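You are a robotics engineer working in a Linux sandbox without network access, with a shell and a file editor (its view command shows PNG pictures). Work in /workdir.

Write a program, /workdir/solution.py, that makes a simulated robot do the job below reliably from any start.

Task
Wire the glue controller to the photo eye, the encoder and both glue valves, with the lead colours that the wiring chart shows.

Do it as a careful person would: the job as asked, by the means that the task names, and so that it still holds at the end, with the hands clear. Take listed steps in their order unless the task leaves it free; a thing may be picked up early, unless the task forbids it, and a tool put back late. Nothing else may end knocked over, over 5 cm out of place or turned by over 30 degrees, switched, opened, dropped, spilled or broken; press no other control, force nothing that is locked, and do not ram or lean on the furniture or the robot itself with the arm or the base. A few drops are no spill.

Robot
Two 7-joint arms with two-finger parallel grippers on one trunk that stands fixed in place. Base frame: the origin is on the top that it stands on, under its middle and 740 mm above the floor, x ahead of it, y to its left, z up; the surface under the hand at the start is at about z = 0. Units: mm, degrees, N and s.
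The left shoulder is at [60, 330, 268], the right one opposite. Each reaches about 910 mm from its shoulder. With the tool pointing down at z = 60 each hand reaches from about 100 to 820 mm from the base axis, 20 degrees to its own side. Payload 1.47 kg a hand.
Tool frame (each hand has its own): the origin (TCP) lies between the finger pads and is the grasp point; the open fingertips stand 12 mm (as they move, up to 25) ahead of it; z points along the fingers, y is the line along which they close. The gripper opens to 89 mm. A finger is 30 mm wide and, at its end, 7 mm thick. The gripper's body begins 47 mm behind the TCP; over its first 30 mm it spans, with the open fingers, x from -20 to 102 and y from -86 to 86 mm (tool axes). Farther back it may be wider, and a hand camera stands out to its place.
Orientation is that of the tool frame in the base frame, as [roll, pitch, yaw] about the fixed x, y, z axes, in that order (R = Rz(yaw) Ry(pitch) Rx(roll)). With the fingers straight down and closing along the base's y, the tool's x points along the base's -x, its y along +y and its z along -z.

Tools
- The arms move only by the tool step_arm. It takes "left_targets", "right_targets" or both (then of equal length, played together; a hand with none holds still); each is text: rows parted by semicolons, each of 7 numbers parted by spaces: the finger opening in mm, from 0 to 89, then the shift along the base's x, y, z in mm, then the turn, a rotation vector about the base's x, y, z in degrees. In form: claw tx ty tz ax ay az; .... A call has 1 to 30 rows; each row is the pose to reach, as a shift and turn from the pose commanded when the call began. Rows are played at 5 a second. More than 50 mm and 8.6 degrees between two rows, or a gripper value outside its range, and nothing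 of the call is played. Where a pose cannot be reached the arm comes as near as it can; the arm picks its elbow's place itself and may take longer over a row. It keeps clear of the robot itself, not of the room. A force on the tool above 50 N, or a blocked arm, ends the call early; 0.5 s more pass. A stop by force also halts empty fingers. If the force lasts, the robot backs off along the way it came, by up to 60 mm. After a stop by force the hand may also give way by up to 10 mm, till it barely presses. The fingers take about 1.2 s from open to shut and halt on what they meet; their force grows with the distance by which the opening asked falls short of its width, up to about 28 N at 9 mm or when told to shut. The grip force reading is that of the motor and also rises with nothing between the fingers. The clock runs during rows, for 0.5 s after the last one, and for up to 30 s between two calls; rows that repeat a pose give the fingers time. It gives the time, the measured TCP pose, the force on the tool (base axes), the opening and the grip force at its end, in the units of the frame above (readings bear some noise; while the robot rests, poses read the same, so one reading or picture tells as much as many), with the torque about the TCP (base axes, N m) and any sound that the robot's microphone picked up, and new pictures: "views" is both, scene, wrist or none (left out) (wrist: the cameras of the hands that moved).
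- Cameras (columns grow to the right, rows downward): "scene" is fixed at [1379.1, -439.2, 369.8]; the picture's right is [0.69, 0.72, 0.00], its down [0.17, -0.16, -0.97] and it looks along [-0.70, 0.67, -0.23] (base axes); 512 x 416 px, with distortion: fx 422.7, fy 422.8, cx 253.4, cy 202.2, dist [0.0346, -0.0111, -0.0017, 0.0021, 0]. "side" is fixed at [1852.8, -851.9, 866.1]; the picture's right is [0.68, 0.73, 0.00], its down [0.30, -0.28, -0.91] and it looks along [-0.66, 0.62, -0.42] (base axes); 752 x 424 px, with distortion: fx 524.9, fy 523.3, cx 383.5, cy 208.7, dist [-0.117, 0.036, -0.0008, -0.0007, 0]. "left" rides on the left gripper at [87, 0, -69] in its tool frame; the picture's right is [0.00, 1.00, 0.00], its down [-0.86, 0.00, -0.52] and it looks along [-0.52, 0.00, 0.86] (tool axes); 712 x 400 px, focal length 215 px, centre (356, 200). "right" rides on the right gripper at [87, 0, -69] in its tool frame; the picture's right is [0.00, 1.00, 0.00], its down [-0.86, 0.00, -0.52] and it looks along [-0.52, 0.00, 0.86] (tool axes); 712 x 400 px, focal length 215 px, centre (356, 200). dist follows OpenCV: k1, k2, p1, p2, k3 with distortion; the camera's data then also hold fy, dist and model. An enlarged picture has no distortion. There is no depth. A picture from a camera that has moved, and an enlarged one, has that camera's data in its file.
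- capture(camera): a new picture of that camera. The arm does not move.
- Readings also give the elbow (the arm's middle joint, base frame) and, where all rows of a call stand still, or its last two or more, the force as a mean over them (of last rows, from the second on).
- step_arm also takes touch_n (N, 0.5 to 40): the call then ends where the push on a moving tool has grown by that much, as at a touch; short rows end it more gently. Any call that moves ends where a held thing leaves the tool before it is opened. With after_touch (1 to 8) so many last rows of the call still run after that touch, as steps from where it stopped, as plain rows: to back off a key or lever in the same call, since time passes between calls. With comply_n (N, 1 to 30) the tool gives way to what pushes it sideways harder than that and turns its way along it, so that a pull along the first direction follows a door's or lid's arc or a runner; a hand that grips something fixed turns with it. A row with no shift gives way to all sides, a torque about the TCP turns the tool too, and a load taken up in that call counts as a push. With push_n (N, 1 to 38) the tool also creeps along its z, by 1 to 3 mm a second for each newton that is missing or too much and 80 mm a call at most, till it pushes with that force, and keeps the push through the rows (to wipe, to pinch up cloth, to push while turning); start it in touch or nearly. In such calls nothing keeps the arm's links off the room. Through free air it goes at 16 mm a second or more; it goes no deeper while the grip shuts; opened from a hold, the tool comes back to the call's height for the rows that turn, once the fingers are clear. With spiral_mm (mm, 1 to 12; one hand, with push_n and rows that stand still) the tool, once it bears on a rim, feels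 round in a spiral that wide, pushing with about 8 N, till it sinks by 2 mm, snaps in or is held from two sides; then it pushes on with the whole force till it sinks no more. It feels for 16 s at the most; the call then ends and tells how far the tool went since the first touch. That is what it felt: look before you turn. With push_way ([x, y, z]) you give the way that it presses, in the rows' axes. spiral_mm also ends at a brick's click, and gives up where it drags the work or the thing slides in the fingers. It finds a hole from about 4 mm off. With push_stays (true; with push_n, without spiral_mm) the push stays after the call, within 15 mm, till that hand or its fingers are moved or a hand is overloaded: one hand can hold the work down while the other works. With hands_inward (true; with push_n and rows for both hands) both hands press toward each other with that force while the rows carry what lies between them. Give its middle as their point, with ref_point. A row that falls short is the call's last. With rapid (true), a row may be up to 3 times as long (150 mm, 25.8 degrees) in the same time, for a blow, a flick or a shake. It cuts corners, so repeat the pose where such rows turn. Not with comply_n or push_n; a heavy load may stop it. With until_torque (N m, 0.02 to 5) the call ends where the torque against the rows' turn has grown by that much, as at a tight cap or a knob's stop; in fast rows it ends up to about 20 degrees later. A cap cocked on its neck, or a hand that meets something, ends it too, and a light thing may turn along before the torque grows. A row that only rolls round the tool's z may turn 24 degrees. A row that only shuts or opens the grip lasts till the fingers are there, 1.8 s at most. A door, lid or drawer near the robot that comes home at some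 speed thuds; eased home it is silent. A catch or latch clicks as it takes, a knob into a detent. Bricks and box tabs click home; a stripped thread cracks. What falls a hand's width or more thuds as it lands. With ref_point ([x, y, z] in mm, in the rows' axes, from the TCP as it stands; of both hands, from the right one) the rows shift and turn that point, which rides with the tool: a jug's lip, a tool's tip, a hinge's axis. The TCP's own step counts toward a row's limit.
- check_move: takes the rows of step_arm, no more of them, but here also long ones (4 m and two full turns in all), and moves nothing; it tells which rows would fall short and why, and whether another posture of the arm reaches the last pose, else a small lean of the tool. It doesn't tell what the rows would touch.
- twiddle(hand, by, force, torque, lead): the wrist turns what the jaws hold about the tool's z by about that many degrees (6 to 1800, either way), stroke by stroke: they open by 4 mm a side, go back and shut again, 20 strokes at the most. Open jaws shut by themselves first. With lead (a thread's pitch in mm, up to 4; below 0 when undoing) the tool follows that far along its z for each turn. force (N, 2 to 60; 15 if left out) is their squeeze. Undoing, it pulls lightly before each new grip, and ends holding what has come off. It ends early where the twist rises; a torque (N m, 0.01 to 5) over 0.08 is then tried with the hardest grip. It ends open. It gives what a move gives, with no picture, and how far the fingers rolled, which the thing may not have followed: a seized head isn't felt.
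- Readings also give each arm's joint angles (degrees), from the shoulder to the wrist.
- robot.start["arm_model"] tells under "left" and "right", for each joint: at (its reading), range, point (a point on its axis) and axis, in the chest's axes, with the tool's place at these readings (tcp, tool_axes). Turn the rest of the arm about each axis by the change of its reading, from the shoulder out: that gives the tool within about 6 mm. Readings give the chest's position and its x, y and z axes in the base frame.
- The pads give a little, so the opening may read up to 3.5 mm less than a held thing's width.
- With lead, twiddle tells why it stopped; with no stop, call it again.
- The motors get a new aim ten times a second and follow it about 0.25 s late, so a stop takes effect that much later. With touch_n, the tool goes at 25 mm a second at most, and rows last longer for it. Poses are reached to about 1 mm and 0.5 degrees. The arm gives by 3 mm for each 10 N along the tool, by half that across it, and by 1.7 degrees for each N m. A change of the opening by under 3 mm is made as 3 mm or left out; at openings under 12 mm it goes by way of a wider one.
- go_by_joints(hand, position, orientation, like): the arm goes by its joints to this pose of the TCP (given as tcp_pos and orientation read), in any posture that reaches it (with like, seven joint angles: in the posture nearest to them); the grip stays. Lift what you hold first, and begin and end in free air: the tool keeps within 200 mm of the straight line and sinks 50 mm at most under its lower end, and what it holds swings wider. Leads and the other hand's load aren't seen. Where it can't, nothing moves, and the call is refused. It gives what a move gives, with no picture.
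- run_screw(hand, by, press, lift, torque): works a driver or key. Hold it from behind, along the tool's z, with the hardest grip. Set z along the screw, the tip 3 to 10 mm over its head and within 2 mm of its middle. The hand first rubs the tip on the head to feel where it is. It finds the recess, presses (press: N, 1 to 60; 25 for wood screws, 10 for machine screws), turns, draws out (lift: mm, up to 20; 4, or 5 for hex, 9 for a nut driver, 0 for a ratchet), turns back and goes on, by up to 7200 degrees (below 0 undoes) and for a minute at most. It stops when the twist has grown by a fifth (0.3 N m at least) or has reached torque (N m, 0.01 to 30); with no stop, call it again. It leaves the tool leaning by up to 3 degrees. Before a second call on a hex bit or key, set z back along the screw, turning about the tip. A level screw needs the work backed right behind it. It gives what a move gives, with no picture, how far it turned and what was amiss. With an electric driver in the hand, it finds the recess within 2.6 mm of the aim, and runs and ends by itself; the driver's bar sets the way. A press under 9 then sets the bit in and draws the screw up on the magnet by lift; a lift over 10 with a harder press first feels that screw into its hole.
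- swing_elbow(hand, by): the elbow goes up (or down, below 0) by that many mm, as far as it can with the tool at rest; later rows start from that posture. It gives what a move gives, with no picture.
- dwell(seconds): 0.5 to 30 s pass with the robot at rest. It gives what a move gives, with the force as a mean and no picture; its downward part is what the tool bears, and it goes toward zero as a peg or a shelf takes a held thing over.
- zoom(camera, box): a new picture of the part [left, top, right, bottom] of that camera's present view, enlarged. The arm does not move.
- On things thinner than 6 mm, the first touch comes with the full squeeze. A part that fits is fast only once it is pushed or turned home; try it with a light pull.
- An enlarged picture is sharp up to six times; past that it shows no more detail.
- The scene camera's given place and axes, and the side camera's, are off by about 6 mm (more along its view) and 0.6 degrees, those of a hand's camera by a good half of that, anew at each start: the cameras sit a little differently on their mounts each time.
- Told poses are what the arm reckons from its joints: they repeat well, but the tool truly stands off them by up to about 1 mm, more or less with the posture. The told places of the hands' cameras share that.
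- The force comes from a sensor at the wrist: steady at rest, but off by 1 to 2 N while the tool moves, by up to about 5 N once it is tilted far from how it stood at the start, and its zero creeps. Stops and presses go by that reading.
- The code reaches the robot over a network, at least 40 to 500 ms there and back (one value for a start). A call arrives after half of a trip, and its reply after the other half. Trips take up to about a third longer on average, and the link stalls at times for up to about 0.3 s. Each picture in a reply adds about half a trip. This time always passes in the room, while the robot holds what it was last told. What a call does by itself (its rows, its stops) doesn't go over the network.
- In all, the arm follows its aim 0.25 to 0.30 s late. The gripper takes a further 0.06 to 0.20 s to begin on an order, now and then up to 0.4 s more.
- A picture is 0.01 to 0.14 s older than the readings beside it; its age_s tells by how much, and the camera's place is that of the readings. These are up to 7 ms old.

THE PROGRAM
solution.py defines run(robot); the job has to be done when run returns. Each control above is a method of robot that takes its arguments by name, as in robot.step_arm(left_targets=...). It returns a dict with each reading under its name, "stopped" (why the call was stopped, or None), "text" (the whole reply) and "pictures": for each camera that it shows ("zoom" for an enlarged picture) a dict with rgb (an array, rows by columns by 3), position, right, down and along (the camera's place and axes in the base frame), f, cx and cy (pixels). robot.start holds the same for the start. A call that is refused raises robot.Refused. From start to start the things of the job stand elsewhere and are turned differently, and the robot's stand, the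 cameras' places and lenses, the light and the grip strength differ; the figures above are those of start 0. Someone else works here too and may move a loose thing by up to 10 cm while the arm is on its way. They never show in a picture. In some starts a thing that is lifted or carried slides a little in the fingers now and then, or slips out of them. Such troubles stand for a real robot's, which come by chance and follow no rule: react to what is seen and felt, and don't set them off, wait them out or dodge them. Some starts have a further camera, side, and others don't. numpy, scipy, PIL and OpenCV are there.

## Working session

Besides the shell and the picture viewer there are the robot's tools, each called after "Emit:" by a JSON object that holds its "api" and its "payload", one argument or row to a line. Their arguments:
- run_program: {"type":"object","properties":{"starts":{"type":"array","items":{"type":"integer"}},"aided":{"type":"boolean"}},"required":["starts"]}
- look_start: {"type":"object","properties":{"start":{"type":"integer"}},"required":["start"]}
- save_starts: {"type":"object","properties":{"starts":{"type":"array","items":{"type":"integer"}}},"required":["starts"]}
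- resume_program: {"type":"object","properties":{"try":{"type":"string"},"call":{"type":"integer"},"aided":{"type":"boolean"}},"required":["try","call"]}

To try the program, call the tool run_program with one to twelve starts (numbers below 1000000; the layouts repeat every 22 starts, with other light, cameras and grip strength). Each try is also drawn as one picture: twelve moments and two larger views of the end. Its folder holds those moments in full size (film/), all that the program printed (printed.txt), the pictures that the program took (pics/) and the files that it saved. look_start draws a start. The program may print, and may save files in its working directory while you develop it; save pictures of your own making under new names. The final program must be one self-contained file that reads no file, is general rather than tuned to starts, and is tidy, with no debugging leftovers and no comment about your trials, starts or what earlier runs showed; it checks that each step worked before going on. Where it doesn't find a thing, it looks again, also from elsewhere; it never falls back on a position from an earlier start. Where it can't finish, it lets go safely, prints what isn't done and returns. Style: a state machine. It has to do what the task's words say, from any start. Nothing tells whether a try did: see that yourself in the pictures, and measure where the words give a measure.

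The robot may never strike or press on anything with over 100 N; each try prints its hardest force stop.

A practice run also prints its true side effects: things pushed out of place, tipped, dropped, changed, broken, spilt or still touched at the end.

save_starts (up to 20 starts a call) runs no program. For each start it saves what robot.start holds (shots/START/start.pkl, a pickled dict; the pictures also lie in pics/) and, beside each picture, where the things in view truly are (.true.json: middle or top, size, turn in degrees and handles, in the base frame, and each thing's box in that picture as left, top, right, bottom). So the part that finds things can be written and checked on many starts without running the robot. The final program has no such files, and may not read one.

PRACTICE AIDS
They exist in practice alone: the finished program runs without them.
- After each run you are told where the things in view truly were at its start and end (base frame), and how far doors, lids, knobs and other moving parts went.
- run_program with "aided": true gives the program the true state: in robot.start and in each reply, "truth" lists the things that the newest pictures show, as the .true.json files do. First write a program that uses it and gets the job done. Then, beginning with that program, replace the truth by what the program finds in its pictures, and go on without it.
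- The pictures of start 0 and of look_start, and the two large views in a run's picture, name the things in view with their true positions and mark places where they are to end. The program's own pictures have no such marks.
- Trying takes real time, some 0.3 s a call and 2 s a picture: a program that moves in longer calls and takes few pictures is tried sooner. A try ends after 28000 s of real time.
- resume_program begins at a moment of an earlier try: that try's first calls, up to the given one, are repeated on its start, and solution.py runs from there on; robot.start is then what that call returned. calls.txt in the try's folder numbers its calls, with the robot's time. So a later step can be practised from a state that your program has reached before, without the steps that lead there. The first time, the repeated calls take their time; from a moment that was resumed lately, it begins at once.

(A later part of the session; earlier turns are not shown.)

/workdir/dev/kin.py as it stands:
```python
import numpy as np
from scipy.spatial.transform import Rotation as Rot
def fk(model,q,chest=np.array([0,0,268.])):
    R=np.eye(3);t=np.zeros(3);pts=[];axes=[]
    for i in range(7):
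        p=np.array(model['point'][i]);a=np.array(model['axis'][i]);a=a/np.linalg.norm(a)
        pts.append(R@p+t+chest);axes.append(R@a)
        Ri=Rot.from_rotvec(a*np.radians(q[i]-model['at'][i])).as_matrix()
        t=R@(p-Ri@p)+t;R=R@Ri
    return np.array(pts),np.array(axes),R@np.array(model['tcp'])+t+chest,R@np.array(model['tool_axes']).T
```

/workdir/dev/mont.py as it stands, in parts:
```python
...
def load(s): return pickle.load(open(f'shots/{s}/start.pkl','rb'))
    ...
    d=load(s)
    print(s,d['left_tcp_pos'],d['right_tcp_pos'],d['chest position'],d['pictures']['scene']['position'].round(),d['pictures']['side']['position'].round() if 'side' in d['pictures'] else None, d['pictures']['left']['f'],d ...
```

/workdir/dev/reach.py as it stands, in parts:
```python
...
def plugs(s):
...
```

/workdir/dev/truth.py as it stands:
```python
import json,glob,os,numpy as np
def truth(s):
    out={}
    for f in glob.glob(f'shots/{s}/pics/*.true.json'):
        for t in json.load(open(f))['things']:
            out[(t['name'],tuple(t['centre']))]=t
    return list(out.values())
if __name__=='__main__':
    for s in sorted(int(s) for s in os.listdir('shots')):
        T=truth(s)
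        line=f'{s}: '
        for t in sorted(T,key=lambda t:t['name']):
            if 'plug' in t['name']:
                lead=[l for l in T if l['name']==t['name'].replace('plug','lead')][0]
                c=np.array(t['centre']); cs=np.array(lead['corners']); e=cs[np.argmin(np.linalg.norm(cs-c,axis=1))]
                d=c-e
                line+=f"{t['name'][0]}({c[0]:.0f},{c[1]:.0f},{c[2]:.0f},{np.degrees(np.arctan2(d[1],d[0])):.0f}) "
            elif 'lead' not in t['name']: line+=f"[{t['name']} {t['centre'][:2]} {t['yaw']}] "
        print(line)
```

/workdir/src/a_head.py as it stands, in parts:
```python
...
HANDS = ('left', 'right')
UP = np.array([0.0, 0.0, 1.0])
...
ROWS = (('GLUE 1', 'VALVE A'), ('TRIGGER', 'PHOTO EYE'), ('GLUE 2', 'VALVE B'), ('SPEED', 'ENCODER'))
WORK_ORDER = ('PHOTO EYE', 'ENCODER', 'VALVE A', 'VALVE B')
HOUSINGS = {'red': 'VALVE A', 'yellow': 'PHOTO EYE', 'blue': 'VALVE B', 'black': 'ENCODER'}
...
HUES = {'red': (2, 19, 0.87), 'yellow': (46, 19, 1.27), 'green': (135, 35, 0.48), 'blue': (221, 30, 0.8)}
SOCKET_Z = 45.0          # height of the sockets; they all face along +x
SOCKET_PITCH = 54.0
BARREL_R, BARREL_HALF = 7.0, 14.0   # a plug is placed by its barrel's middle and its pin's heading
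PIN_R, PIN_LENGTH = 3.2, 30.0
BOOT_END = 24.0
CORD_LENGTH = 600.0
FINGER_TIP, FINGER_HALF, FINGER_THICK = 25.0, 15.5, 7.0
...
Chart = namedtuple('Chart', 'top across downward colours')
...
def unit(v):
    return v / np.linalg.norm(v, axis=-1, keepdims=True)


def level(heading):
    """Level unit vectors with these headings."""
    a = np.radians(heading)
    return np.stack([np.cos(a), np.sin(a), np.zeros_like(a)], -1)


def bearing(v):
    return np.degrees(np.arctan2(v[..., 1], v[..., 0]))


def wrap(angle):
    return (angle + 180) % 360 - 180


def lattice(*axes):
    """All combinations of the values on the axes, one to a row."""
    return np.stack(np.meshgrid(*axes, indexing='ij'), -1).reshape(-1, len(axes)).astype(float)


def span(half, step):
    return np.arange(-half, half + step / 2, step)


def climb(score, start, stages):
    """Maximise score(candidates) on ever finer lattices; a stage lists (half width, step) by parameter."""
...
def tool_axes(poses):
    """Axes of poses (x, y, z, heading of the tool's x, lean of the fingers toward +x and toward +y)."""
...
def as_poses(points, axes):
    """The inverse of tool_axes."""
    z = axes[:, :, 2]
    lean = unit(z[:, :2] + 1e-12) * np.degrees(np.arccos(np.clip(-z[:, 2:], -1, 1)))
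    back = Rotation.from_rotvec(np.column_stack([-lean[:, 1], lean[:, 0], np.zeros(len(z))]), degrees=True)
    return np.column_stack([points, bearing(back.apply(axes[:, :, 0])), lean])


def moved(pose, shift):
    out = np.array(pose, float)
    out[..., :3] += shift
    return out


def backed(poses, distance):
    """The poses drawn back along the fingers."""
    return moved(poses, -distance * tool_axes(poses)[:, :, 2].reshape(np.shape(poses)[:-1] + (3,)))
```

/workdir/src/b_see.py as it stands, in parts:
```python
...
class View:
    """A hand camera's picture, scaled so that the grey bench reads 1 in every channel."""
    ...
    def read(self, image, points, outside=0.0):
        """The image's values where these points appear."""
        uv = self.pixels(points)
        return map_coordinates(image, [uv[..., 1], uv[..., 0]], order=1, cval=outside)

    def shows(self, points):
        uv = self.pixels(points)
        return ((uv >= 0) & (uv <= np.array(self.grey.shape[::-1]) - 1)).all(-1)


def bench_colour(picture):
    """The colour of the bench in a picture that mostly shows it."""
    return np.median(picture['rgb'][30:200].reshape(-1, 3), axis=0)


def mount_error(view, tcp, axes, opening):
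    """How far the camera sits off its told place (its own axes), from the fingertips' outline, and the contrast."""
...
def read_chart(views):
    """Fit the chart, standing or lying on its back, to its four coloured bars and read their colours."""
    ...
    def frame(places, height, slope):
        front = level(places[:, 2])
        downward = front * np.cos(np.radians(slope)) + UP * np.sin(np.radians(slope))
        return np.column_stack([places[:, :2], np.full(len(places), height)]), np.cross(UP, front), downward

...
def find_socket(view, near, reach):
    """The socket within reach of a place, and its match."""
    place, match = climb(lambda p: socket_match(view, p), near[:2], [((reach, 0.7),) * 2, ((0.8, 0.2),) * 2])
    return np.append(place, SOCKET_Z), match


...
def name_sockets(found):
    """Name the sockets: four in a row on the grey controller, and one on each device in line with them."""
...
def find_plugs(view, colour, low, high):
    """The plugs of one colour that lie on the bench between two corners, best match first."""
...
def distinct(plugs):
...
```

```bash
cd /workdir; df -h . | tail -1; cat >> src/b_see.py <<'E'
def barrel_ends(view, colour, at, ahead):
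    """Where the barrel of a plug in the fingers seems to end, behind and ahead of its expected middle."""
    along = span(32, 0.2)
    line = at + along[:, None, None] * ahead + span(1.5, 0.75)[:, None] * np.cross(UP, ahead)
    total = np.concatenate([[0], np.cumsum(view.read(view.tint[colour], line).mean(1) - 0.5)])
    front = int(np.argmax(total - np.minimum.accumulate(total)))
    rear = int(np.argmin(total[:front + 1]))
    return along[0] + 0.2 * np.array([rear, front])


def standing_out(view, colour, socket):
    """How far the plug in a socket stands out from its seat, judged by the barrel's rear end; None with no plug."""
    ahead = np.array([-1.0, 0, 0])
    aside = unit(np.cross(ahead, socket - view.eye))
    dark = np.clip((0.75 - view.value) / 0.3, 0, 1) * np.clip(2 - view.chroma / 0.2, 0, 1)
    parts = ((view.tint[colour], lattice([-12, -9, -6], [-5.5, 5.5]), 1.0),
             (view.tint[colour], lattice([-6, -3], [-1.5, 1.5]), 1.0),
             (dark, lattice([-22, -19, -16], [-1.5, 1.5]), 1.0))

    def score(tries):
        at = (seat_of(socket) - tries * ahead)[:, None]
        return sum(weight * view.read(image, at + marks[:, :1] * ahead + marks[:, 1:] * aside).mean(1)
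                   for image, marks, weight in parts)

    (out,), match = climb(score, [12], [((18, 0.5),)])
    return out if match > 2.2 else None


def seat_of(socket):
    """Where the barrel's middle is once the plug is home."""
    return socket + [BARREL_HALF - 1.5, 0, 0]


def bench_extent(views):
    """The corners of the bench top in front of the devices, from where its plain grey ends."""
    xs, ys = np.arange(600, 1100, 4.0), np.arange(-700, 1000, 4.0)
    places = lattice(xs, ys, [0])
    plain = np.max([v.read(((v.chroma < 0.12) & (abs(v.grey - 1) < 0.35)).astype(np.float32), places)
                    for v in views], axis=0).reshape(len(xs), len(ys))
    plain = cv2.morphologyEx((plain > 0.5).astype(np.uint8), cv2.MORPH_OPEN, np.ones((7, 7)))
    rows, columns = plain.sum(1), plain.sum(0)
    xs, ys = xs[rows > 0.3 * rows.max()], ys[columns > 0.3 * columns.max()]
    return np.array([200, ys[0]]), np.array([xs[-1], ys[-1]])


E
cat > src/c_plan.py <<'E'
# ---------------------------------------------------------------- reach and clearance

def shoulder_of(start, hand):
    """The middle of a shoulder joint: it lies on the first joint's axis, which stands upright."""
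    points = np.array(start['arm_model'][hand]['point'])
    return np.array(start['chest position']) + np.array([*points[0, :2], points[1, 2]]) @ start['chest axes']


def arm_shape(shoulder, tcp, fingers):
    """The arm with its elbow up: the reach it has left, and balls (middles, radii) that cover its links."""
    upper, fore = 297.7, 351.2
    flange = tcp - 247 * fingers
    forearm = unit((flange - shoulder) * [1, 1, 0]) - 0.3 * UP
    for _ in range(5):
        wrist = flange - 76 * unit(forearm - (forearm * fingers).sum(1, keepdims=True) * fingers)
        line = wrist - shoulder
        length = np.linalg.norm(line, axis=1, keepdims=True)
        outward, rise = unit(line * [1, 1, 0]), np.arcsin(line[:, 2:] / length)
        d = np.clip(length, 100, upper + fore)
        first = rise + np.arccos(np.clip((upper ** 2 + d ** 2 - fore ** 2) / (2 * upper * d), -1, 1))
        second = rise - np.arccos(np.clip((fore ** 2 + d ** 2 - upper ** 2) / (2 * fore * d), -1, 1))
        to_elbow, tube, forearm = (outward * np.cos(a) + UP * np.sin(a)
                                   for a in (first, first + 0.178, second - 0.2225))
    elbow, aside = shoulder + upper * to_elbow, 55 * np.cross(outward, UP)
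    balls = ([(shoulder + k * tube, 50) for k in (100, 135, 170, 205)]
             + [((shoulder + 205 * tube + elbow) / 2, 48), (elbow + aside, 48), (elbow, 48), (elbow - aside, 48)]
             + [(wrist - k * forearm, 44) for k in (280, 210, 140, 70)] + [(wrist, 55), (flange, 48)])
    wrist_bend = np.degrees(np.arccos(np.clip((forearm * fingers).sum(1), -1, 1)))
    spare = np.minimum(upper + fore - 6 - length[:, 0], wrist_bend - 12)
    return spare, np.stack([b[0] for b in balls], 1), np.array([b[1] for b in balls])


def hand_outline(opening):
    """Points on fingers, knuckles, body and camera, in the tool's frame."""
    w = opening / 2
    half = np.vstack([lattice([-FINGER_HALF, 0, FINGER_HALF], [w + FINGER_THICK], [FINGER_TIP, 4, -17]),
                      lattice([-8, 8], [w + 14], [15]),
                      *(lattice([-12, 12], [w + y], [z]) for y, z in ((16, -18), (33, -31), (50, -45), (45, -62))),
                      *(lattice(x, [0, 25, 51], [z]) for x, z in (([-20, 24], -46), ([-25, 27], -75), ([-37, 35], -140))),
                      [[-56, 15, -81], [97, 13, -68], [77, 13, -80], [107, 13, -86]]])
    return np.vstack([half, half * [1, -1, 1]])


def box_distance(points, boxes):
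    """Distance from each point to the nearest box, below zero inside."""
    nearest = np.full(points.shape[:-1], np.inf)
    for low, high in boxes:
        out = np.maximum(low - points, points - high)
        nearest = np.minimum(nearest, np.linalg.norm(np.maximum(out, 0), axis=-1) + np.minimum(out.max(-1), 0))
    return nearest


class Cell:
    """What is known of the workplace."""

    def __init__(self, start):
        self.shoulder = {hand: shoulder_of(start, hand) for hand in HANDS}
        self.chart = None
        self.bench = None
        self.sockets = {}
        self.filled = set()

    @property
    def face(self):
        return np.median([place[0] for place in self.sockets.values()])

    def boxes(self):
        """Boxes round the devices and the plugs in them."""
        boxes = []
        for name, (x, y, _) in self.sockets.items():
            if name in HOUSINGS.values():
                boxes += [((x - 58, y - 28, -50), (x, y + 28, 97)), ((x - 40, y - 12, 0), (x - 14, y + 12, 125))]
            elif name == ROWS[0][0]:
                boxes.append(((x - 125, y - 30, -50), (x - 1, y + 3 * SOCKET_PITCH + 30, 112)))
                boxes.append(((x - 90, y - 10, 0), (x - 35, y + 3 * SOCKET_PITCH + 10, 122)))
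            if name in self.filled:
                boxes.append(((x, y - 7, SOCKET_Z - 7), (x + 40, y + 7, SOCKET_Z + 7)))
        return np.array(boxes).reshape(-1, 2, 3)

    def chart_distance(self, points):
        if self.chart is None:
            return points[..., 2] - 275 + np.maximum(0, abs(points[..., 0] - 290) - 150) * 9
        top, across, downward, _ = self.chart
        d = points - top
        on = np.clip(d @ across, -210, 210)[..., None] * across + np.clip(d @ downward, 0, 297)[..., None] * downward
        return np.linalg.norm(d - on, axis=-1)

    def margin(self, hand, poses, outline=None):
        """By how much each pose is within reach and clear of chart, devices and bench."""
        poses = np.atleast_2d(poses)
        axes, shoulder = tool_axes(poses), self.shoulder[hand]
        spare, balls, radii = arm_shape(shoulder, poses[:, :3], axes[:, :, 2])
        twist = abs(wrap(poses[:, 3] - bearing(balls[:, -1] - shoulder)))
        margin = np.min([spare, 155 - twist, (self.chart_distance(balls) - radii).min(1) - 12], axis=0)
        worth = margin > -30
        if outline is not None and worth.any():
            boxes = self.boxes()
            points = poses[worth, None, :3] + outline @ axes[worth].transpose(0, 2, 1)
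            margin[worth] = np.min([margin[worth], box_distance(points, boxes).min(1) - 3,
                                    (box_distance(balls[worth, -4:], boxes) - radii[-4:]).min(1) - 10,
                                    self.chart_distance(points).min(1) - 25,
                                    points[:, outline[:, 2] < -30, 2].min(1) - 22], axis=0)
        return margin

    def hides(self, eye, point):
        """Whether a device or a plug in it stands between the eye and the point."""
        return box_distance(np.linspace(point, eye, 60), self.boxes()).min() < 4


# ---------------------------------------------------------------- ways to grip a plug

# along, rise: the TCP's place along the plug's axis and over it; bite: how far the fingertips pass the axis.
Grip = namedtuple('Grip', 'pitch roll flip width along rise bite firm cost')
PLAY = 12.0      # the fingers come down this much wider than what they take
HOVER = 80.0


def make_grip(on_pin, flip, pitch, roll, height):
    """A grip with the lowest corner of the closed fingers at this height, or None if it takes too little."""
    width = 2 * (PIN_R if on_pin else BARREL_R)
    p, r = np.radians([abs(pitch), abs(roll)])
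    bite = (BARREL_R - height - (width / 2 + FINGER_THICK) * np.sin(r)) / np.cos(r)
    way, slope, edge = 1 if pitch >= 0 else -1, np.tan(p) + 1e-9, 2 * FINGER_HALF * np.cos(p)
    toe, heel = min(edge, bite / slope), bite * slope
    firm = not on_pin and not flip and 3 < pitch < 13 and abs(roll) < 13 and toe > 22
    if firm:
        corner = BARREL_HALF - 6.5 - edge
    elif on_pin:
        corner = BARREL_HALF + 3.5 + ((bite + 6) * slope if way > 0 else min(edge, (bite + 6) / slope))
    else:
        corner = -way * (toe - heel) / 2
    ends = np.clip(sorted([corner + way * toe, corner - way * heel]), -BARREL_HALF, BARREL_HALF + PIN_LENGTH)
    if bite < 1.7 or ends[1] - ends[0] < 4:
        return None
    cost = (abs(roll) / 10 + abs(pitch - 4) / 20 + 0.6 * max(0, 4 - bite) + 8 / (ends[1] - ends[0])
            + flip + 1.5 * on_pin)
    return Grip(pitch, roll, flip, width, corner + way * (edge / 2 - FINGER_TIP * np.sin(p)),
                FINGER_TIP * np.cos(p) + FINGER_HALF * np.sin(p) - bite, bite, firm, cost)


def all_grips():
    ways = product((False, True), (False, True), (4, 7, 10, 0, 17, 25, 33, 42, -8, -17, -25, -33, -42),
                   range(-28, 29, 4), (False, True))
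    grips = (make_grip(on_pin, flip, pitch, roll, 4.8 if over_cord else 0.6 if abs(roll) < 10 else 0)
             for on_pin, flip, pitch, roll, over_cord in ways)
    return [grip for grip in grips if grip]


GRIPS = all_grips()


def grip_poses(grips, at, heading):
    """The tool's poses for grips on plugs; one of either serves for all of the other."""
    pitch, roll, flip, _, along, rise = np.array([g[:6] for g in grips], float).T
    heading, roll, pitch, flip = np.broadcast_arrays(heading, roll, pitch, flip)
    rolled = Rotation.from_euler('ZX', np.column_stack([heading, roll]), degrees=True)
    turn = Rotation.from_euler('YZ', np.column_stack([180 - pitch, 180 * flip]), degrees=True)
    offset = np.broadcast_to(np.column_stack([along, np.zeros(len(along)), rise]), (len(roll), 3))
    return as_poses(at + rolled.apply(offset.copy()), (rolled * turn).as_matrix())


def grip_pose(grip, at, heading):
    return grip_poses([grip], at, np.atleast_1d(heading))[0]


def held_outline(grip):
    """The hand's outline with the plug in its fingers."""
    pose = grip_pose(grip, np.zeros(3), 0)
    plug = lattice([-BOOT_END, 0, BARREL_HALF, BARREL_HALF + PIN_LENGTH], [0], [-BARREL_R])
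    return np.vstack([hand_outline(grip.width), (plug - pose[:3]) @ tool_axes(pose)[0]])


def axis_distance(points, plug, behind=BOOT_END):
    """Level distance from a plug's axis."""
    d, ahead = (points - plug.at) * [1, 1, 0], level(plug.heading)
    return np.linalg.norm(d - np.clip(d @ ahead, -behind, BARREL_HALF + PIN_LENGTH)[..., None] * ahead, axis=-1)


def clutter(poses, widths, plug, view, others):
    """For each grip, how much of the fingers' way down and shut is taken by cords and other plugs."""
    marks = lattice(span(FINGER_HALF + 1, 5.5), [-1, 1], np.linspace(0, PLAY / 2 + FINGER_THICK + 1, 6))
    y = marks[:, 1] * (widths[:, None] / 2 + marks[:, 2])
    sole = np.stack([np.broadcast_to(marks[:, 0], y.shape), y, np.full(y.shape, FINGER_TIP)], -1)
    points = poses[:, None, :3] + sole @ tool_axes(poses).transpose(0, 2, 1)
    height, ground = points[..., 2], points * [1, 1, 0] + 3 * UP
    own = axis_distance(ground, plug, behind=BOOT_END + 20) < BARREL_R + 4
    cord = np.max([view.read(tint, ground) * ~(own & (name == plug.colour)) for name, tint in view.tint.items()], axis=0)
    taken = (cord > 0.3) * np.where(height < 4.7, 1, 0.15 * (height < 16))
    for other in others:
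        taken += (axis_distance(ground, other) < BARREL_R + 4) * (height < 16) * 2
    return 3 * np.minimum(taken.sum(1), 1) + 0.15 * taken.sum(1)


def usable(cell, hand, poses, opening):
    """Which grip poses the hand can take, coming down along its fingers."""
    outline = hand_outline(opening)
    good = np.ones(len(poses), bool)
    for distance in (0, HOVER, HOVER / 2):
        if good.any():
            good[good] = cell.margin(hand, backed(poses[good], distance), outline) >= 0
    return good


def serves(cell, hand, socket, pitch):
    """Whether the hand reaches the socket with a plug held at this pitch."""
    pose = grip_pose(make_grip(False, False, pitch, 0, 0.6), seat_of(cell.sockets[socket]), 180.0)
    return cell.margin(hand, [moved(pose, shift) for shift in ((-4, 0, 0), (48, 0, 0), (48, 0, 40))]).min() >= 0


def elbow_room(views, plugs, places):
    """Distance from these places on the bench to the nearest cord, plug or unseen spot."""
    low = places.reshape(-1, 3).min(0)[:2] - 40
    xs, ys = (np.arange(a, b + 40, 2.0) for a, b in zip(low, places.reshape(-1, 3).max(0)))
    ground = lattice(xs, ys, [3])
    nearest = np.argmin([np.linalg.norm(ground - v.eye, axis=1) + 1e4 * ~v.shows(ground) for v in views], axis=0)
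    taken = np.choose(nearest, [v.read(sum(v.tint.values()), ground, outside=1) > 0.15 for v in views])
    for plug in plugs:
        taken |= axis_distance(ground, plug) < BARREL_R
    room = 2 * distance_transform_edt(~taken.reshape(len(xs), len(ys)))
    return map_coordinates(room, np.moveaxis((places[..., :2] - low) / 2, -1, 0), order=1)


def good_places(cell, views, plugs, sockets):
    """Free places (x, y, heading) from which a plug can go straight into one of the sockets, with their room."""
    low, high = cell.bench
    places = lattice(np.arange(cell.face + 85, high[0] - 60, 15), np.arange(low[1] + 80, high[1] - 80, 20),
                     np.arange(-150, 181, 30))
    at = places * [1, 1, 0] + BARREL_R * UP
    body = at[:, None] + np.array([-35, -20, -5, 10, 25, 40])[:, None] * level(places[:, 2])[:, None]
    room = np.minimum(elbow_room(views, plugs, body) + [8, 0, 0, 0, 8, 12], 32).min(1)
    places, at, room = places[room > 14], at[room > 14], room[room > 14]
    grip = make_grip(False, False, 4, 0, 0.6)
    good = np.zeros(len(places), bool)
    for hand in HANDS:
        if len(places) and any(serves(cell, hand, socket, grip.pitch) for socket in sockets):
            poses = grip_poses([grip], at, places[:, 2])
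            good |= (cell.margin(hand, poses) > 8) & (cell.margin(hand, backed(poses, HOVER)) > 8)
    return places[good], room[good]


E
cat > dev/t_plan.py <<'E'
import sys,pickle,time,numpy as np
sys.path.insert(0,'dev')
from sol import *
from reach import plugs
print(len(GRIPS),sum(g.firm for g in GRIPS))
for s in list(range(8))+list(range(9,22))+[30]:
    st=pickle.load(open(f'shots/{s}/start.pkl','rb'));cell=Cell(st)
    pl,ch=plugs(s);f=level(np.array(ch['yaw']-90.));t0=time.time()
    lie=(265,-60,-53) if s!=4 else (19,38,-125)
    cell.chart=Chart(np.array([*ch['centre'][:2],lie[0]])+lie[2]*f,np.cross(UP,f),f*np.cos(np.radians(lie[1]))+UP*np.sin(np.radians(lie[1])),None)
    dy=50 if s in(3,9) else 0
    cell.sockets={n:np.array([566.5,y+dy,45]) for n,y in zip(['PHOTO EYE','VALVE B','GLUE 1','TRIGGER','GLUE 2','SPEED','VALVE A','ENCODER'],[-195,-65,69,123,177,231,365,494])}
    line=f'{s:2d} '
    for n,c,az in pl:
        at=c-10*level(np.array(az));P=grip_poses(GRIPS,at,az);res=''
        for h in HANDS:
            ok=usable(cell,h,P,26)
            G=[g for g,o in zip(GRIPS,ok) if o]
            if any(g.firm for g in G): res+=h[0].upper()
            elif G and (n=='b' or not res):
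                g=min(G,key=lambda g:g.cost);res+=f"{h[0]}{'p' if g.width<10 else ''}{g.pitch}/{abs(g.roll)}"
        line+=f'{n}:{res or "--"} '
    print(line)
print({n:[(h[0],p) for h in HANDS for p in (4,10) if serves(cell,h,n,p)] for n in cell.sockets},time.time()-t0,cell.shoulder)
E
cat src/a_head.py src/b_see.py src/c_plan.py > dev/sol.py; python3 dev/t_plan.py
```

```text
/dev/vda        252G  1.9G   80G   3% /
728 22
 0 b:Lr25/20 b:l-8/16 g:L g:L r:L r:L y:LR y:LR 
 1 b:L b:l-8/12 g:L g:L r:L r:L y:LR y:LR 
 2 b:Lr4/20 b:l-8/12 g:L g:L r:L r:L y:l-17/8 y:L 
 3 b:L b:l4/20 g:l4/20 g:L r:L r:L y:LR y:L 
 4 b:l-8/12r33/16 b:lp4/28 g:L g:L r:L r:L y:LR y:LR 
 5 b:LR b:l4/20r33/8 g:L g:L r:L r:L y:lp-8/0 y:LR 
 6 b:l-8/12rp7/24 b:l-25/16 g:l4/20 g:L r:L r:L y:-- y:LR 
 7 b:l4/16r33/4 b:lp4/28r42/20 g:L g:L r:L r:L y:LR y:LR 
 9 b:LR b:l-8/16r25/20 g:L g:L r:L r:L y:LR y:LR 
10 b:LR b:lp4/20r25/12 g:L g:L r:L r:L y:LR y:LR 
11 b:l-8/4r4/16 b:l-17/8 g:L g:L r:L r:L y:LR y:LR 
12 b:l0/12r25/12 b:lp4/28 g:L g:L r:L r:L y:LR y:LR 
13 b:l-8/12 b:lp0/24 g:L g:L r:L r:L y:LR y:LR 
14 b:l-8/12R b:lp4/28r33/0 g:L g:L r:L r:L y:LR y:LR 
15 b:l-8/12R b:l-42/12 g:lp4/20 g:L r:L r:L y:l0/20 y:LR 
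16 b:Lr42/20 b:lp4/24 g:L g:L r:L r:L y:l-8/16 y:LR 
17 b:l-17/12r4/16 b:lp-25/16 g:L g:L r:L r:L y:LR y:LR 
18 b:Lr33/20 b:lp4/24 g:lp-8/4 g:L r:L r:L y:LR y:LR 
19 b:Lr33/12 b:l4/20 g:lp4/24 g:L r:L r:L y:LR y:LR 
20 b:lp4/20R b:r33/12 g:L g:L r:L r:L y:LR y:LR 
21 b:l4/16R b:r25/4 g:L g:L r:L r:L y:lp-17/24 y:LR 
30 b:L b:l-8/8 g:L g:L r:L r:L y:LR y:LR 
{'PHOTO EYE': [('r', 4), ('r', 10)], 'VALVE B': [('r', 4), ('r', 10)], 'GLUE 1': [('l', 4), ('l', 10)], 'TRIGGER': [('l', 4), ('l', 10)], 'GLUE 2': [('l', 4), ('l', 10)], 'SPEED': [('l', 4), ('l', 10)], 'VALVE A': [('l', 4), ('l', 10)], 'ENCODER': [('l', 4), ('l', 10)]} 0.7859694957733154 {'left': array([ 60.1, 330.1, 268.1]), 'right': array([  60.1, -329.9,  268.1])}
```

```bash
cd /workdir; cat > src/d_move.py <<'E'
# ---------------------------------------------------------------- moving

class Trouble(Exception):
    """A step did not work out."""


class Rig:
    """The two arms and their cameras."""

    def __init__(self, robot, cell):
        self.robot, self.cell, self.reading = robot, cell, robot.start
        self.aim = {hand: self.pose(hand) for hand in HANDS}   # the poses last commanded
        self.opening = {hand: min(89.0, self.width(hand)) for hand in HANDS}
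        self.mount_error = {hand: np.zeros(3) for hand in HANDS}
        self.bench_colour = {}

    def pose(self, hand):
        axes = Rotation.from_euler('xyz', [self.reading[hand + '_orientation']], degrees=True).as_matrix()
        return as_poses([self.reading[hand + '_tcp_pos']], axes)[0]

    def width(self, hand):
        return self.reading[hand + '_grip_width']

    def force(self, hand):
        return np.array(self.reading[hand + '_ft_force'])

    def picture(self, hand, box=None):
        if box is None:
            return self.robot.capture(camera=hand)['pictures'][hand]
        return self.robot.zoom(camera=hand, box=[float(edge) for edge in box])['pictures']['zoom']

    def look(self, hand, box=None):
        return View(self.picture(hand, box), self.mount_error[hand], self.bench_colour[hand])

    def rows(self, hand, way, pace):
        """Poses at most pace apart from the present aim along the way, turning within the wrist's range."""
        corners = np.array([self.aim[hand], *way])
        arm = bearing(corners[:, :3] - self.cell.shoulder[hand])
        corners[:, 3] = arm + wrap(corners[:, 3] - arm)
        rows = []
        for a, b in zip(corners, corners[1:]):
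            turn = abs(b[3] - a[3]) + np.linalg.norm(b[4:] - a[4:])
            rows += list(np.linspace(a, b, 2 + int(max(np.linalg.norm(b[:3] - a[:3]) / pace, turn / 8)))[1:])
        return rows

    def play(self, rows, **options):
        """Play each hand's rows together; returns why they were stopped, or None."""
        count = max(map(len, rows.values()))
        rows = {hand: np.array(list(own) + [own[-1]] * (count - len(own))) for hand, own in rows.items()}
        for first in range(0, count, 30):
            targets = {}
            for hand, own in rows.items():
                part, aim = own[first:first + 30], self.aim[hand]
                turns = Rotation.from_matrix(tool_axes(part) @ tool_axes(aim)[0].T).as_rotvec(degrees=True)
                targets[hand + '_targets'] = '; '.join(
                    ' '.join(f'{value:.2f}' for value in (self.opening[hand], *shift, *turn))
                    for shift, turn in zip(part[:, :3] - aim[:3], turns))
            self.reading = self.robot.step_arm(**targets, **options)
            stopped = self.reading['stopped']
            for hand, own in rows.items():
                self.aim[hand] = self.pose(hand) if stopped or 'push_n' in options else own[first:first + 30][-1]
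            if stopped:
                return stopped
        return None

    def miss(self, hand, pose):
        """How far the hand is from a pose; a degree counts as a millimetre."""
        off = self.pose(hand) - pose
        off[3] = wrap(off[3])
        return np.linalg.norm(off)

    def go(self, ways, pace=45):
        """Move through free air along each hand's way, and make sure that the hands arrive."""
        for _ in range(3):
            stopped = self.play({hand: self.rows(hand, way, pace) for hand, way in ways.items()})
            if stopped:
                raise Trouble(f'a move was stopped: {stopped}')
            ways = {hand: way[-1:] for hand, way in ways.items() if self.miss(hand, way[-1]) > 2}
            if not ways:
                return
            self.aim.update({hand: self.pose(hand) for hand in ways})
        if max(self.miss(hand, way[-1]) for hand, way in ways.items()) > 5:
            raise Trouble('a pose is out of reach')

    def route(self, hand, goal, outline):
        """A way to the goal that keeps clear of chart and devices: straight, else over points higher or nearer."""
        start, shoulder = self.aim[hand], self.cell.shoulder[hand]

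        def aside(pose, shift, inward):
            return moved(pose, shift + inward * unit((shoulder - pose[:3]) * [1, 1, 0]))

        ways = [[goal]]
        for shift, inward in product(((0, 0, 0), (35, 0, 0), (0, 0, 60), (0, 0, 130)), (0, 40, 90)):
            first, last = aside(start, np.array(shift), inward), aside(goal, np.array(shift), inward)
            ways += [[first, goal], [last, goal], [first, last, goal]]
        worst = []
        for way in ways:
            worst.append(self.cell.margin(hand, self.rows(hand, way, 15), outline).min())
            if worst[-1] > -2:
                return way
        if max(worst) < min(-2, self.cell.margin(hand, start, outline)[0]) - 5:
            raise Trouble('there is no clear way')
        return ways[int(np.argmax(worst))]

    def travel(self, goals):
        """Take empty hands to their goals."""
        self.go({hand: self.route(hand, goal, hand_outline(max(self.opening[hand], self.width(hand))))
                 for hand, goal in goals.items()})

    def feel(self, hand, goal, force, pace=5):
        """Go slowly toward the goal; returns whether a touch ended the move."""
        return self.play({hand: self.rows(hand, [goal], pace)}, touch_n=force) is not None

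    def set_fingers(self, hand, opening):
        self.opening[hand] = opening
        self.play({hand: [self.aim[hand]]})

    def push(self, hand, force, rows, **options):
        """Press toward the devices; returns whether a plug was heard to snap in."""
        self.play({hand: [self.aim[hand]] * rows}, push_n=force, push_way=[-1, 0, 0], **options)
        return 'snap' in self.reading['text']

    def ease(self, hand):
        """Take the load off the hand, so that it stays where it is when it lets go."""
        for _ in range(2):
            if np.linalg.norm(self.force(hand)) > 6:
                self.play({hand: [moved(self.aim[hand], self.force(hand) * [0.15, 0.15, 0.2])] * 2})
        self.aim[hand] = self.pose(hand)


E
cat > src/e_job.py <<'E'
# ---------------------------------------------------------------- the job

Task = namedtuple('Task', 'cost hand plug grip socket direct')

PARK = {'left': np.array([480, 630, 260, 0, 0, 0.0]), 'right': np.array([480, -520, 260, 0, 0, 0.0])}
HOVER_BOX, FINGER_BOX, ROW_BOX = (256, 135, 456, 250), (266, 215, 446, 350), (131, 110, 581, 260)
LOOK_OPENING = 20.0
STAND_OFF = PIN_LENGTH + 16
MOST_SETBACKS = 8     # for one lead
MOST_STEPS = 400


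def both(left_y, right_y, x, z, lean):
    """A pose for each hand, with the cameras on the far side."""
    return {hand: np.array([x, y, z, 0, lean, 0.0]) for hand, y in zip(HANDS, (left_y, right_y))}


class Job:
    """The state machine: each state is a method that returns the next one."""

    def __init__(self, robot):
        self.robot = robot
        self.cell = Cell(robot.start)
        self.rig = Rig(robot, self.cell)
        self.colour_of = {}          # socket -> lead colour
        self.views, self.loose = [], []
        self.task = None
        self.held = None             # the grip as measured, while a plug is in the fingers
        self.ends = None
        self.setbacks = Counter()    # by lead colour
        self.missed = []             # grips that failed
        self.checks = 0

    def run(self):
        state = self.get_ready
        for _ in range(MOST_STEPS):
            try:
                state = state()
            except (Trouble, self.robot.Refused) as trouble:
                print(f'{state.__name__}: {trouble}')
                state = self.after_trouble(state)
            if state is None:
                break
        self.report()

    def after_trouble(self, state):
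        if state == self.finish:
            return None
        self.setbacks[self.task.plug.colour if self.task else None] += 1
        if self.setbacks[None] > MOST_SETBACKS or len(self.cell.sockets) < 8:
            return self.finish
        return self.let_go

    def report(self):
        left = [f'{a} to {b}' for a, b in ROWS if not {a, b} <= self.cell.filled]
        print('Not done: ' + ', '.join(left) if left else 'All four leads are plugged in.')

    def open_sockets(self, colour):
        return [name for name, own in self.colour_of.items() if own == colour and name not in self.cell.filled]

    # ---- getting to know the place

    def get_ready(self):
        """Lift both hands, bring the arms into an elbow-up posture and calibrate the cameras."""
        rig = self.rig
        rig.opening = dict.fromkeys(HANDS, 30.0)
        rig.go({hand: [moved(pose, UP * max(0, 400 - pose[2]))] for hand, pose in rig.aim.items()})
        waiting = [('right', -170, 20), ('left', 430, -12)] * 2
        while waiting:
            hand, y, turn = waiting.pop(0)
            try:
                rig.reading = self.robot.go_by_joints(hand=hand, position=[500, y, 420], orientation=[180, 0, 0],
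                                                      like=[turn, 0, 0, 90, 0, 90, turn])
                rig.aim[hand] = rig.pose(hand)
                waiting = [other for other in waiting if other[0] != hand]
            except self.robot.Refused:
                if all(other[0] != hand for other in waiting):
                    raise
        self.calibrate()
        return self.find_chart

    def calibrate(self):
        rig, waiting = self.rig, list(HANDS)
        for x in (675, 710, 745):
            rig.go({hand: [pose] for hand, pose in both(400, -100, x, 240, 20).items()})
            for hand in list(waiting):
                rig.bench_colour[hand] = bench_colour(rig.picture(hand))
                pose = rig.pose(hand)
                error, contrast = mount_error(rig.look(hand, (276, 190, 436, 280)), pose[:3], tool_axes(pose)[0],
                                              rig.width(hand))
                note('mount', hand, error.round(1), round(contrast, 2))
                if contrast > 0.2:
                    rig.mount_error[hand] = error
                    waiting.remove(hand)
            if not waiting:
                return

    def find_chart(self):
        """Read the chart: from the front, else from above."""
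        self.rig.opening = dict.fromkeys(HANDS, LOOK_OPENING)
        for poses in (both(330, -130, 510, 350, -30), both(290, -130, 340, 430, 20),
                      both(420, -30, 510, 380, -20), both(200, -240, 420, 430, 10)):
            self.rig.go({hand: [pose] for hand, pose in poses.items()})
            self.cell.chart = read_chart([self.rig.look(hand, (116, 40, 596, 310)) for hand in HANDS])
            if self.cell.chart:
                note('chart', self.cell.chart.top.round(), bearing(self.cell.chart.across).round())
                for names, colour in zip(ROWS, self.cell.chart.colours):
                    print(f'chart: {names[0]} - {colour} - {names[1]}')
                    self.colour_of.update(dict.fromkeys(names, colour))
                return self.find_sockets
        raise Trouble('the chart cannot be read')

    def find_sockets(self):
        found = []
        for left_y, right_y, x in ((400, -100, 645), (340, -160, 630), (470, -30, 660), (400, -100, 600),
                                   (280, -220, 680)):
            self.rig.go({hand: [pose] for hand, pose in both(left_y, right_y, x, 185, -10).items()})
            for hand in HANDS:
                found += find_sockets(self.rig.look(hand, ROW_BOX))
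            self.cell.sockets = name_sockets(found)
            if len(self.cell.sockets) == 8:
                note({k: v[:2].round(1).tolist() for k, v in self.cell.sockets.items()})
                return self.look_over
        raise Trouble('not all sockets can be seen')

    def look_over(self):
        """Find the loose plugs, looking from other places for as long as some are missing."""
        cell, rig, self.task = self.cell, self.rig, None
        middle = np.mean([place[1] for place in cell.sockets.values()])
        wanted = {colour: len(self.open_sockets(colour)) for colour in HUES if self.setbacks[colour] <= MOST_SETBACKS}
        rig.opening = dict.fromkeys(HANDS, LOOK_OPENING)
        self.views, found = [], []
        for shift, out, z in ((0, 70, 250), (110, 30, 270), (-110, 30, 270), (0, -110, 330)):
            if not any(wanted.values()):
                break
            rig.travel(both(middle + shift + 250, middle + shift - 250, cell.face + out, z, 22))
            views = [rig.look(hand) for hand in HANDS]
            self.views += views
            if cell.bench is None:
                cell.bench = bench_extent(views)
                note('bench', cell.bench)
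            found += [(plug, view) for view in views for colour in wanted if wanted[colour]
                      for plug in find_plugs(view, colour, *cell.bench) if not cell.hides(view.eye, plug.at)]
            self.loose = [plug for colour, count in wanted.items()
                          for plug in distinct([p for p, _ in found if p.colour == colour])[:count]]
            if len(self.loose) == sum(wanted.values()):
                break
        return self.plan

    # ---- deciding

    def options(self, plug, view, sockets, hands=HANDS):
        """For each socket, the best way to get this plug into it: directly, or by first moving it."""
        cell = self.cell
        poses = grip_poses(GRIPS, plug.at, plug.heading)
        others = [other for other in self.loose if np.linalg.norm(other.at - plug.at) > 13]
        costs = np.array([grip.cost for grip in GRIPS])
        costs += clutter(poses, np.array([grip.width for grip in GRIPS]), plug, view, others)
        best = {}
        for hand in hands:
            good = usable(cell, hand, poses, 2 * BARREL_R + PLAY)
            failed = [task.grip for task in self.missed
                      if task.hand == hand and np.linalg.norm(task.plug.at - plug.at) < 30]
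            for socket in sockets:
                reaches = {pitch: serves(cell, hand, socket, pitch) for pitch in {g.pitch for g in GRIPS if g.firm}}
                for i in np.flatnonzero(good):
                    grip = GRIPS[i]
                    direct = grip.firm and reaches[grip.pitch]
                    cost = costs[i] + 3 * (not direct) + 1.5 * sum(alike(grip, other) for other in failed)
                    if socket not in best or cost < best[socket].cost:
                        best[socket] = Task(cost, hand, plug, grip, socket, direct)
        return best

    def plan(self):
        """Take the leads in their order, and of each first the plug that lies nearer to the devices."""
        for device in WORK_ORDER:
            colour = self.colour_of[device]
            sockets = self.open_sockets(colour)
            if self.setbacks[colour] > MOST_SETBACKS:
                continue
            plugs = sorted((plug for plug in self.loose if plug.colour == colour), key=lambda plug: plug.at[0])
            ways = [self.options(plug, min(self.views[:2], key=lambda v: np.linalg.norm(v.eye - plug.at)), sockets)
                    for plug in plugs]
            ways = [way for way in ways if way]
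            if sockets and ways:
                self.task = min(ways[0].values(), key=lambda task: task.cost + sum(
                    other.cost for way in ways[1:] for name, other in way.items() if name != task.socket))
                return self.pick
        return self.check

    # ---- handling a plug

    def pick(self):
        """Look at the plug from close above, take it, and check the grip."""
        rig, task = self.rig, self.task
        hand, idle = task.hand, HANDS[task.hand == 'left']
        for _ in range(3):
            hover = backed(grip_pose(task.grip, task.plug.at, task.plug.heading), HOVER)
            if rig.miss(hand, hover) < 25:
                break
            rig.opening[hand] = task.grip.width + PLAY
            rig.travel({hand: hover, idle: PARK[idle]})
            view = rig.look(hand, HOVER_BOX)
            seen = find_plugs(view, task.plug.colour, task.plug.at - 30, task.plug.at + 30)
            if not seen:
                raise Trouble('the plug is no longer where it was')
            plug = min(seen, key=lambda p: np.linalg.norm(p.at - task.plug.at))
            task = self.options(plug, view, [task.socket], [hand]).get(task.socket)
            if task is None:
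                raise Trouble('the plug cannot be gripped where it is')
            note('pick', hand, plug.colour, plug.at.round(1), round(plug.heading), task.socket, task.direct,
                 task.grip[:4], round(task.cost, 1))
        self.task = task
        self.missed.append(task)
        self.close_on(task)
        return self.insert if task.direct else self.lay

    def close_on(self, task):
        rig, (_, hand, plug, grip, _, _) = self.rig, task
        pose = grip_pose(grip, plug.at, plug.heading)
        dip = PLAY / 2 * abs(np.sin(np.radians(grip.roll)))   # the lower finger rises by this as it shuts
        rig.opening[hand] = grip.width + PLAY
        rig.travel({hand: backed(pose, 45)})
        rig.go({hand: [backed(pose, 19)]})
        touched = rig.feel(hand, moved(pose, UP * (dip + 0.7)), 6)
        short = rig.pose(hand)[2] - pose[2] - dip
        if short < 2:
            rig.play({hand: rig.rows(hand, [pose], 5)})
        elif grip.bite - short < 1.5:
            raise Trouble('the fingers came down on something')
        f0 = rig.force(hand)
        rig.set_fingers(hand, 0)
        note('  closed', touched, round(short, 1), f0, rig.force(hand), rig.width(hand), (rig.pose(hand) - pose).round(1))
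        self.held = grip._replace(rise=grip.rise + rig.pose(hand)[2] - pose[2])
        self.check_hold()
        if task.direct:
            self.ends = self.barrel_in_hand(rig.look(hand, FINGER_BOX))
            note('  ends', self.ends.round(1))
        rig.go({hand: [backed(pose, HOVER)]}, pace=25)
        self.check_hold()

    def check_hold(self):
        width = self.rig.width(self.task.hand)
        if not -2.5 < width - self.held.width < 1.2:
            self.held = None
            raise Trouble(f'the fingers do not hold the plug as they should ({width:.1f} mm)')

    def held_plug(self):
        """The place and direction of the plug in the fingers."""
        pose, own = self.rig.pose(self.task.hand), grip_pose(self.held, np.zeros(3), 0)
        turn = tool_axes(pose)[0] @ tool_axes(own)[0].T
        return pose[:3] - turn @ own[:3], turn[:, 0]

    def barrel_in_hand(self, view):
        return barrel_ends(view, self.task.plug.colour, *self.held_plug())

    def carry(self, goal, *then):
        hand = self.task.hand
        self.rig.go({hand: self.rig.route(hand, goal, held_outline(self.held)) + list(then)}, pace=32)
        self.check_hold()

    def lay(self):
        """Put the plug down where it lies free and can be taken straight to its socket."""
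        rig, cell, (_, hand, plug, _, socket, _) = self.rig, self.cell, self.task
        places, room = good_places(cell, self.views[:2], self.loose, [socket])
        at = places * [1, 1, 0] + (BARREL_R + 0.5) * UP
        shift = at - plug.at
        cost = (np.linalg.norm(shift, axis=1) + 0.7 * abs(wrap(places[:, 2] - plug.heading)) - 7 * room
                + 0.5 * np.maximum(0, -shift @ level(plug.heading)))
        for other in cell.filled:
            if self.colour_of[other] == plug.colour:
                cost[np.linalg.norm(at - cell.sockets[other], axis=1) > 0.75 * CORD_LENGTH] = np.inf
        order = [i for i in np.argsort(cost)[:600] if np.isfinite(cost[i])]
        poses = np.zeros((0, 6))
        if order:
            poses = np.stack([grip_poses([self.held._replace(roll=roll)], at[order], places[order, 2])
                              for roll in (0, self.held.roll / 2)], 1).reshape(-1, 6)
            poses = poses[usable(cell, hand, poses, self.held.width + PLAY)]
        if not len(poses):
            raise Trouble('there is no free place for the plug')
        self.carry(backed(poses[0], HOVER))
        self.put_down(poses[0])
        note('  laid', self.rig.pose(hand).round())
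        self.missed.pop()
        return self.look_over

    def put_down(self, pose):
        rig, hand = self.rig, self.task.hand
        rig.go({hand: [backed(pose, 15)]}, pace=25)
        rig.feel(hand, pose, 5)
        rig.set_fingers(hand, self.held.width + PLAY)
        self.held = None
        rig.go({hand: [backed(pose, HOVER)]})

    def insert(self):
        """Line the pin up with the socket, feel it in and push it home."""
        rig, cell, (_, hand, plug, _, name, _) = self.rig, self.cell, self.task

        def pose(out, up=0):
            return grip_pose(self.held._replace(roll=0), seat_of(cell.sockets[name]) + [out, 0, up], 180.0)

        def out():
            return self.held_plug()[0][0] - seat_of(cell.sockets[name])[0]

        self.carry(pose(STAND_OFF, 40), pose(STAND_OFF))
        for _ in range(3):
            view = rig.look(hand, FINGER_BOX)
            place, match = find_socket(view, cell.sockets[name], 5)
            shift = place - cell.sockets[name]
            note('  stand-off', self.barrel_in_hand(view).round(1), shift.round(1), round(match, 2))
            if match < 0.55:
                break
            cell.sockets[name] = place
            if abs(shift[1]) < 2:
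                break
            rig.go({hand: [pose(STAND_OFF)]})
        rig.go({hand: [pose(PIN_LENGTH + 5)]})
        touched = rig.feel(hand, pose(PIN_LENGTH - 9), 7, pace=3)
        note('  felt', touched, round(out(), 1), rig.force(hand))
        if out() > PIN_LENGTH - 5:
            rig.push(hand, 10, 4, spiral_mm=7)
            note('  spiral', round(out(), 1), rig.force(hand), rig.reading['stopped'], (rig.pose(hand) - pose(out())).round(1))
        snapped = False
        if out() <= PIN_LENGTH - 5:
            for force in (26, 34):
                snapped = rig.push(hand, force, 8, comply_n=1)
                note('  push', force, snapped, round(out(), 1), rig.force(hand), (rig.pose(hand) - pose(out())).round(1))
                if snapped:
                    break
        rig.ease(hand)
        if out() > PIN_LENGTH - 8:
            rig.go({hand: [pose(STAND_OFF), pose(STAND_OFF, 40)]}, pace=20)
            raise Trouble('the pin did not find the socket')
        cell.filled.add(name)
        self.held = None
        self.missed.pop()
        rig.set_fingers(hand, 2 * BARREL_R + PLAY)
        rig.go({hand: [moved(rig.aim[hand], (3, 0, 25)), moved(rig.aim[hand], (25, 0, 70))]})
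        note('  done', name, rig.reading['t'])
        return self.look_over

    def let_go(self):
        """After a setback: put back what the hand holds, open it and draw it up."""
        rig, task = self.rig, self.task
        if task:
            hand = task.hand
            if self.held and rig.width(hand) > self.held.width - 2.5:
                pose = grip_pose(self.held, task.plug.at + 0.5 * UP, task.plug.heading)
                try:
                    self.carry(backed(pose, HOVER))
                    self.put_down(pose)
                except Trouble:
                    rig.feel(hand, moved(rig.aim[hand], -UP * (rig.aim[hand][2] - pose[2])), 5)
            self.held, self.task = None, None
            if rig.opening[hand] == 0:
                rig.set_fingers(hand, rig.width(hand) + PLAY)
            if rig.aim[hand][2] < HOVER:
                rig.go({hand: [backed(rig.aim[hand], HOVER - 20)]}, pace=25)
        return self.look_over

    # ---- the end

    def check(self):
        """Look at every socket once more."""
        cell, rig, self.task = self.cell, self.rig, None
        middle = np.mean([place[1] for place in cell.sockets.values()])
        for shift in (0, -130, 130):
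            rig.travel(both(middle + shift + 250, middle + shift - 250, cell.face + 70, 185, -5))
            views = [rig.look(hand, (176, 110, 536, 260)) for hand in HANDS]
            note({name: [standing_out(v, self.colour_of[name], place) for v in views if v.shows(place)]
                  for name, place in cell.sockets.items()})
        return self.finish

    def finish(self):
        if self.cell.chart:
            self.rig.travel(PARK)


def alike(a, b):
    return a.width == b.width and a.flip == b.flip and abs(a.pitch - b.pitch) < 12 and abs(a.roll - b.roll) < 6


def run(robot):
    Job(robot).run()
E
cat > src/z_dev.py <<'E'


# ---- development only
import pickle, time, traceback
_notes = open('notes.txt', 'w')
_rec = []
def note(*a):
    with np.printoptions(suppress=True, precision=1):
        _notes.write(f'[{len(_rec)}] ' + ' '.join(str(x) for x in a).replace('np.float64', '') + '\n'); _notes.flush()
_print = print
def print(*a):
    note('PRINT', *a)
    if not str(a[0]).startswith('chart'): _print(*a)
def _slim(r):
    r = dict(r)
    r['pictures'] = {k: dict(p, rgb=cv2.imencode('.jpg', p['rgb'], [1, 96])[1]) for k, p in r.get('pictures', {}).items()}
    return r
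class _Spy:
    def __init__(s, robot):
        s._r = robot; s.start = robot.start; s.Refused = robot.Refused
    def __getattr__(s, name):
        def call(**kw):
            r = getattr(s._r, name)(**kw)
            _rec.append((name, kw, _slim(r)))
            if r.get('stopped') and 'touch_n' not in kw: note('STOPPED', r['stopped'])
            return r
        return call
_run = run
def run(robot):
    t0 = time.time()
    try:
        _run(_Spy(robot))
    except Exception:
        note(traceback.format_exc()); raise
    finally:
        note('real', round(time.time() - t0))
        pickle.dump((_slim(robot.start), _rec), open('log.pkl', 'wb'))
E
cat > dev/build.sh <<'E'
#!/bin/sh
cd /workdir
cat src/a_head.py src/b_see.py src/c_plan.py src/d_move.py src/e_job.py > dev/sol.py
cat dev/sol.py src/z_dev.py > solution.py
echo "def note(*a): print(*a)" >> dev/sol.py
python3 -c "import sys; sys.path.insert(0,'dev'); import sol"
E
chmod +x dev/build.sh; dev/build.sh; python3 - <<'E'
import pickle
L=pickle.load(open('runs/011_start0/log.pkl','rb'))
print(L[2]['state']['text'])
E
```

```text
t: 14.0
left_tcp_pos: [660.6, 399.7, 230.4]
left_orientation: [-179.9, -20.1, 0.0]
left_ft_force: [0.3, 0.3, 0.2]
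left_moment: [-0.04, 0.05, -0.03]
left_grip_width: 15.7
left_gripper_force: 0.0
left_joint angles: [2.5, 12.7, -10.5, 107.8, 7.3, 39.9, -12.1]
left_elbow: [175.0, 334.0, 543.0]
right_tcp_pos: [659.9, -99.4, 230.9]
right_orientation: [179.9, -20.1, 0.0]
right_ft_force: [0.2, 0.0, 0.6]
right_moment: [0.0, 0.02, 0.01]
right_grip_width: 16.5
right_gripper_force: 0.0
right_joint angles: [29.2, 20.6, -7.1, 96.2, -7.4, 45.1, 27.4]
right_elbow: [196.2, -260.9, 524.0]
left joints allow a turn about the tool's z of: [170.0, -220.0]
right joints allow a turn about the tool's z of: [180.0, -210.0]
chest position: [-0.0, 0.0, 268.1]
chest axes: [[1.0, 0.0, 0.0], [0.0, 1.0, 0.0], [0.0, 0.0, 1.0]]
```

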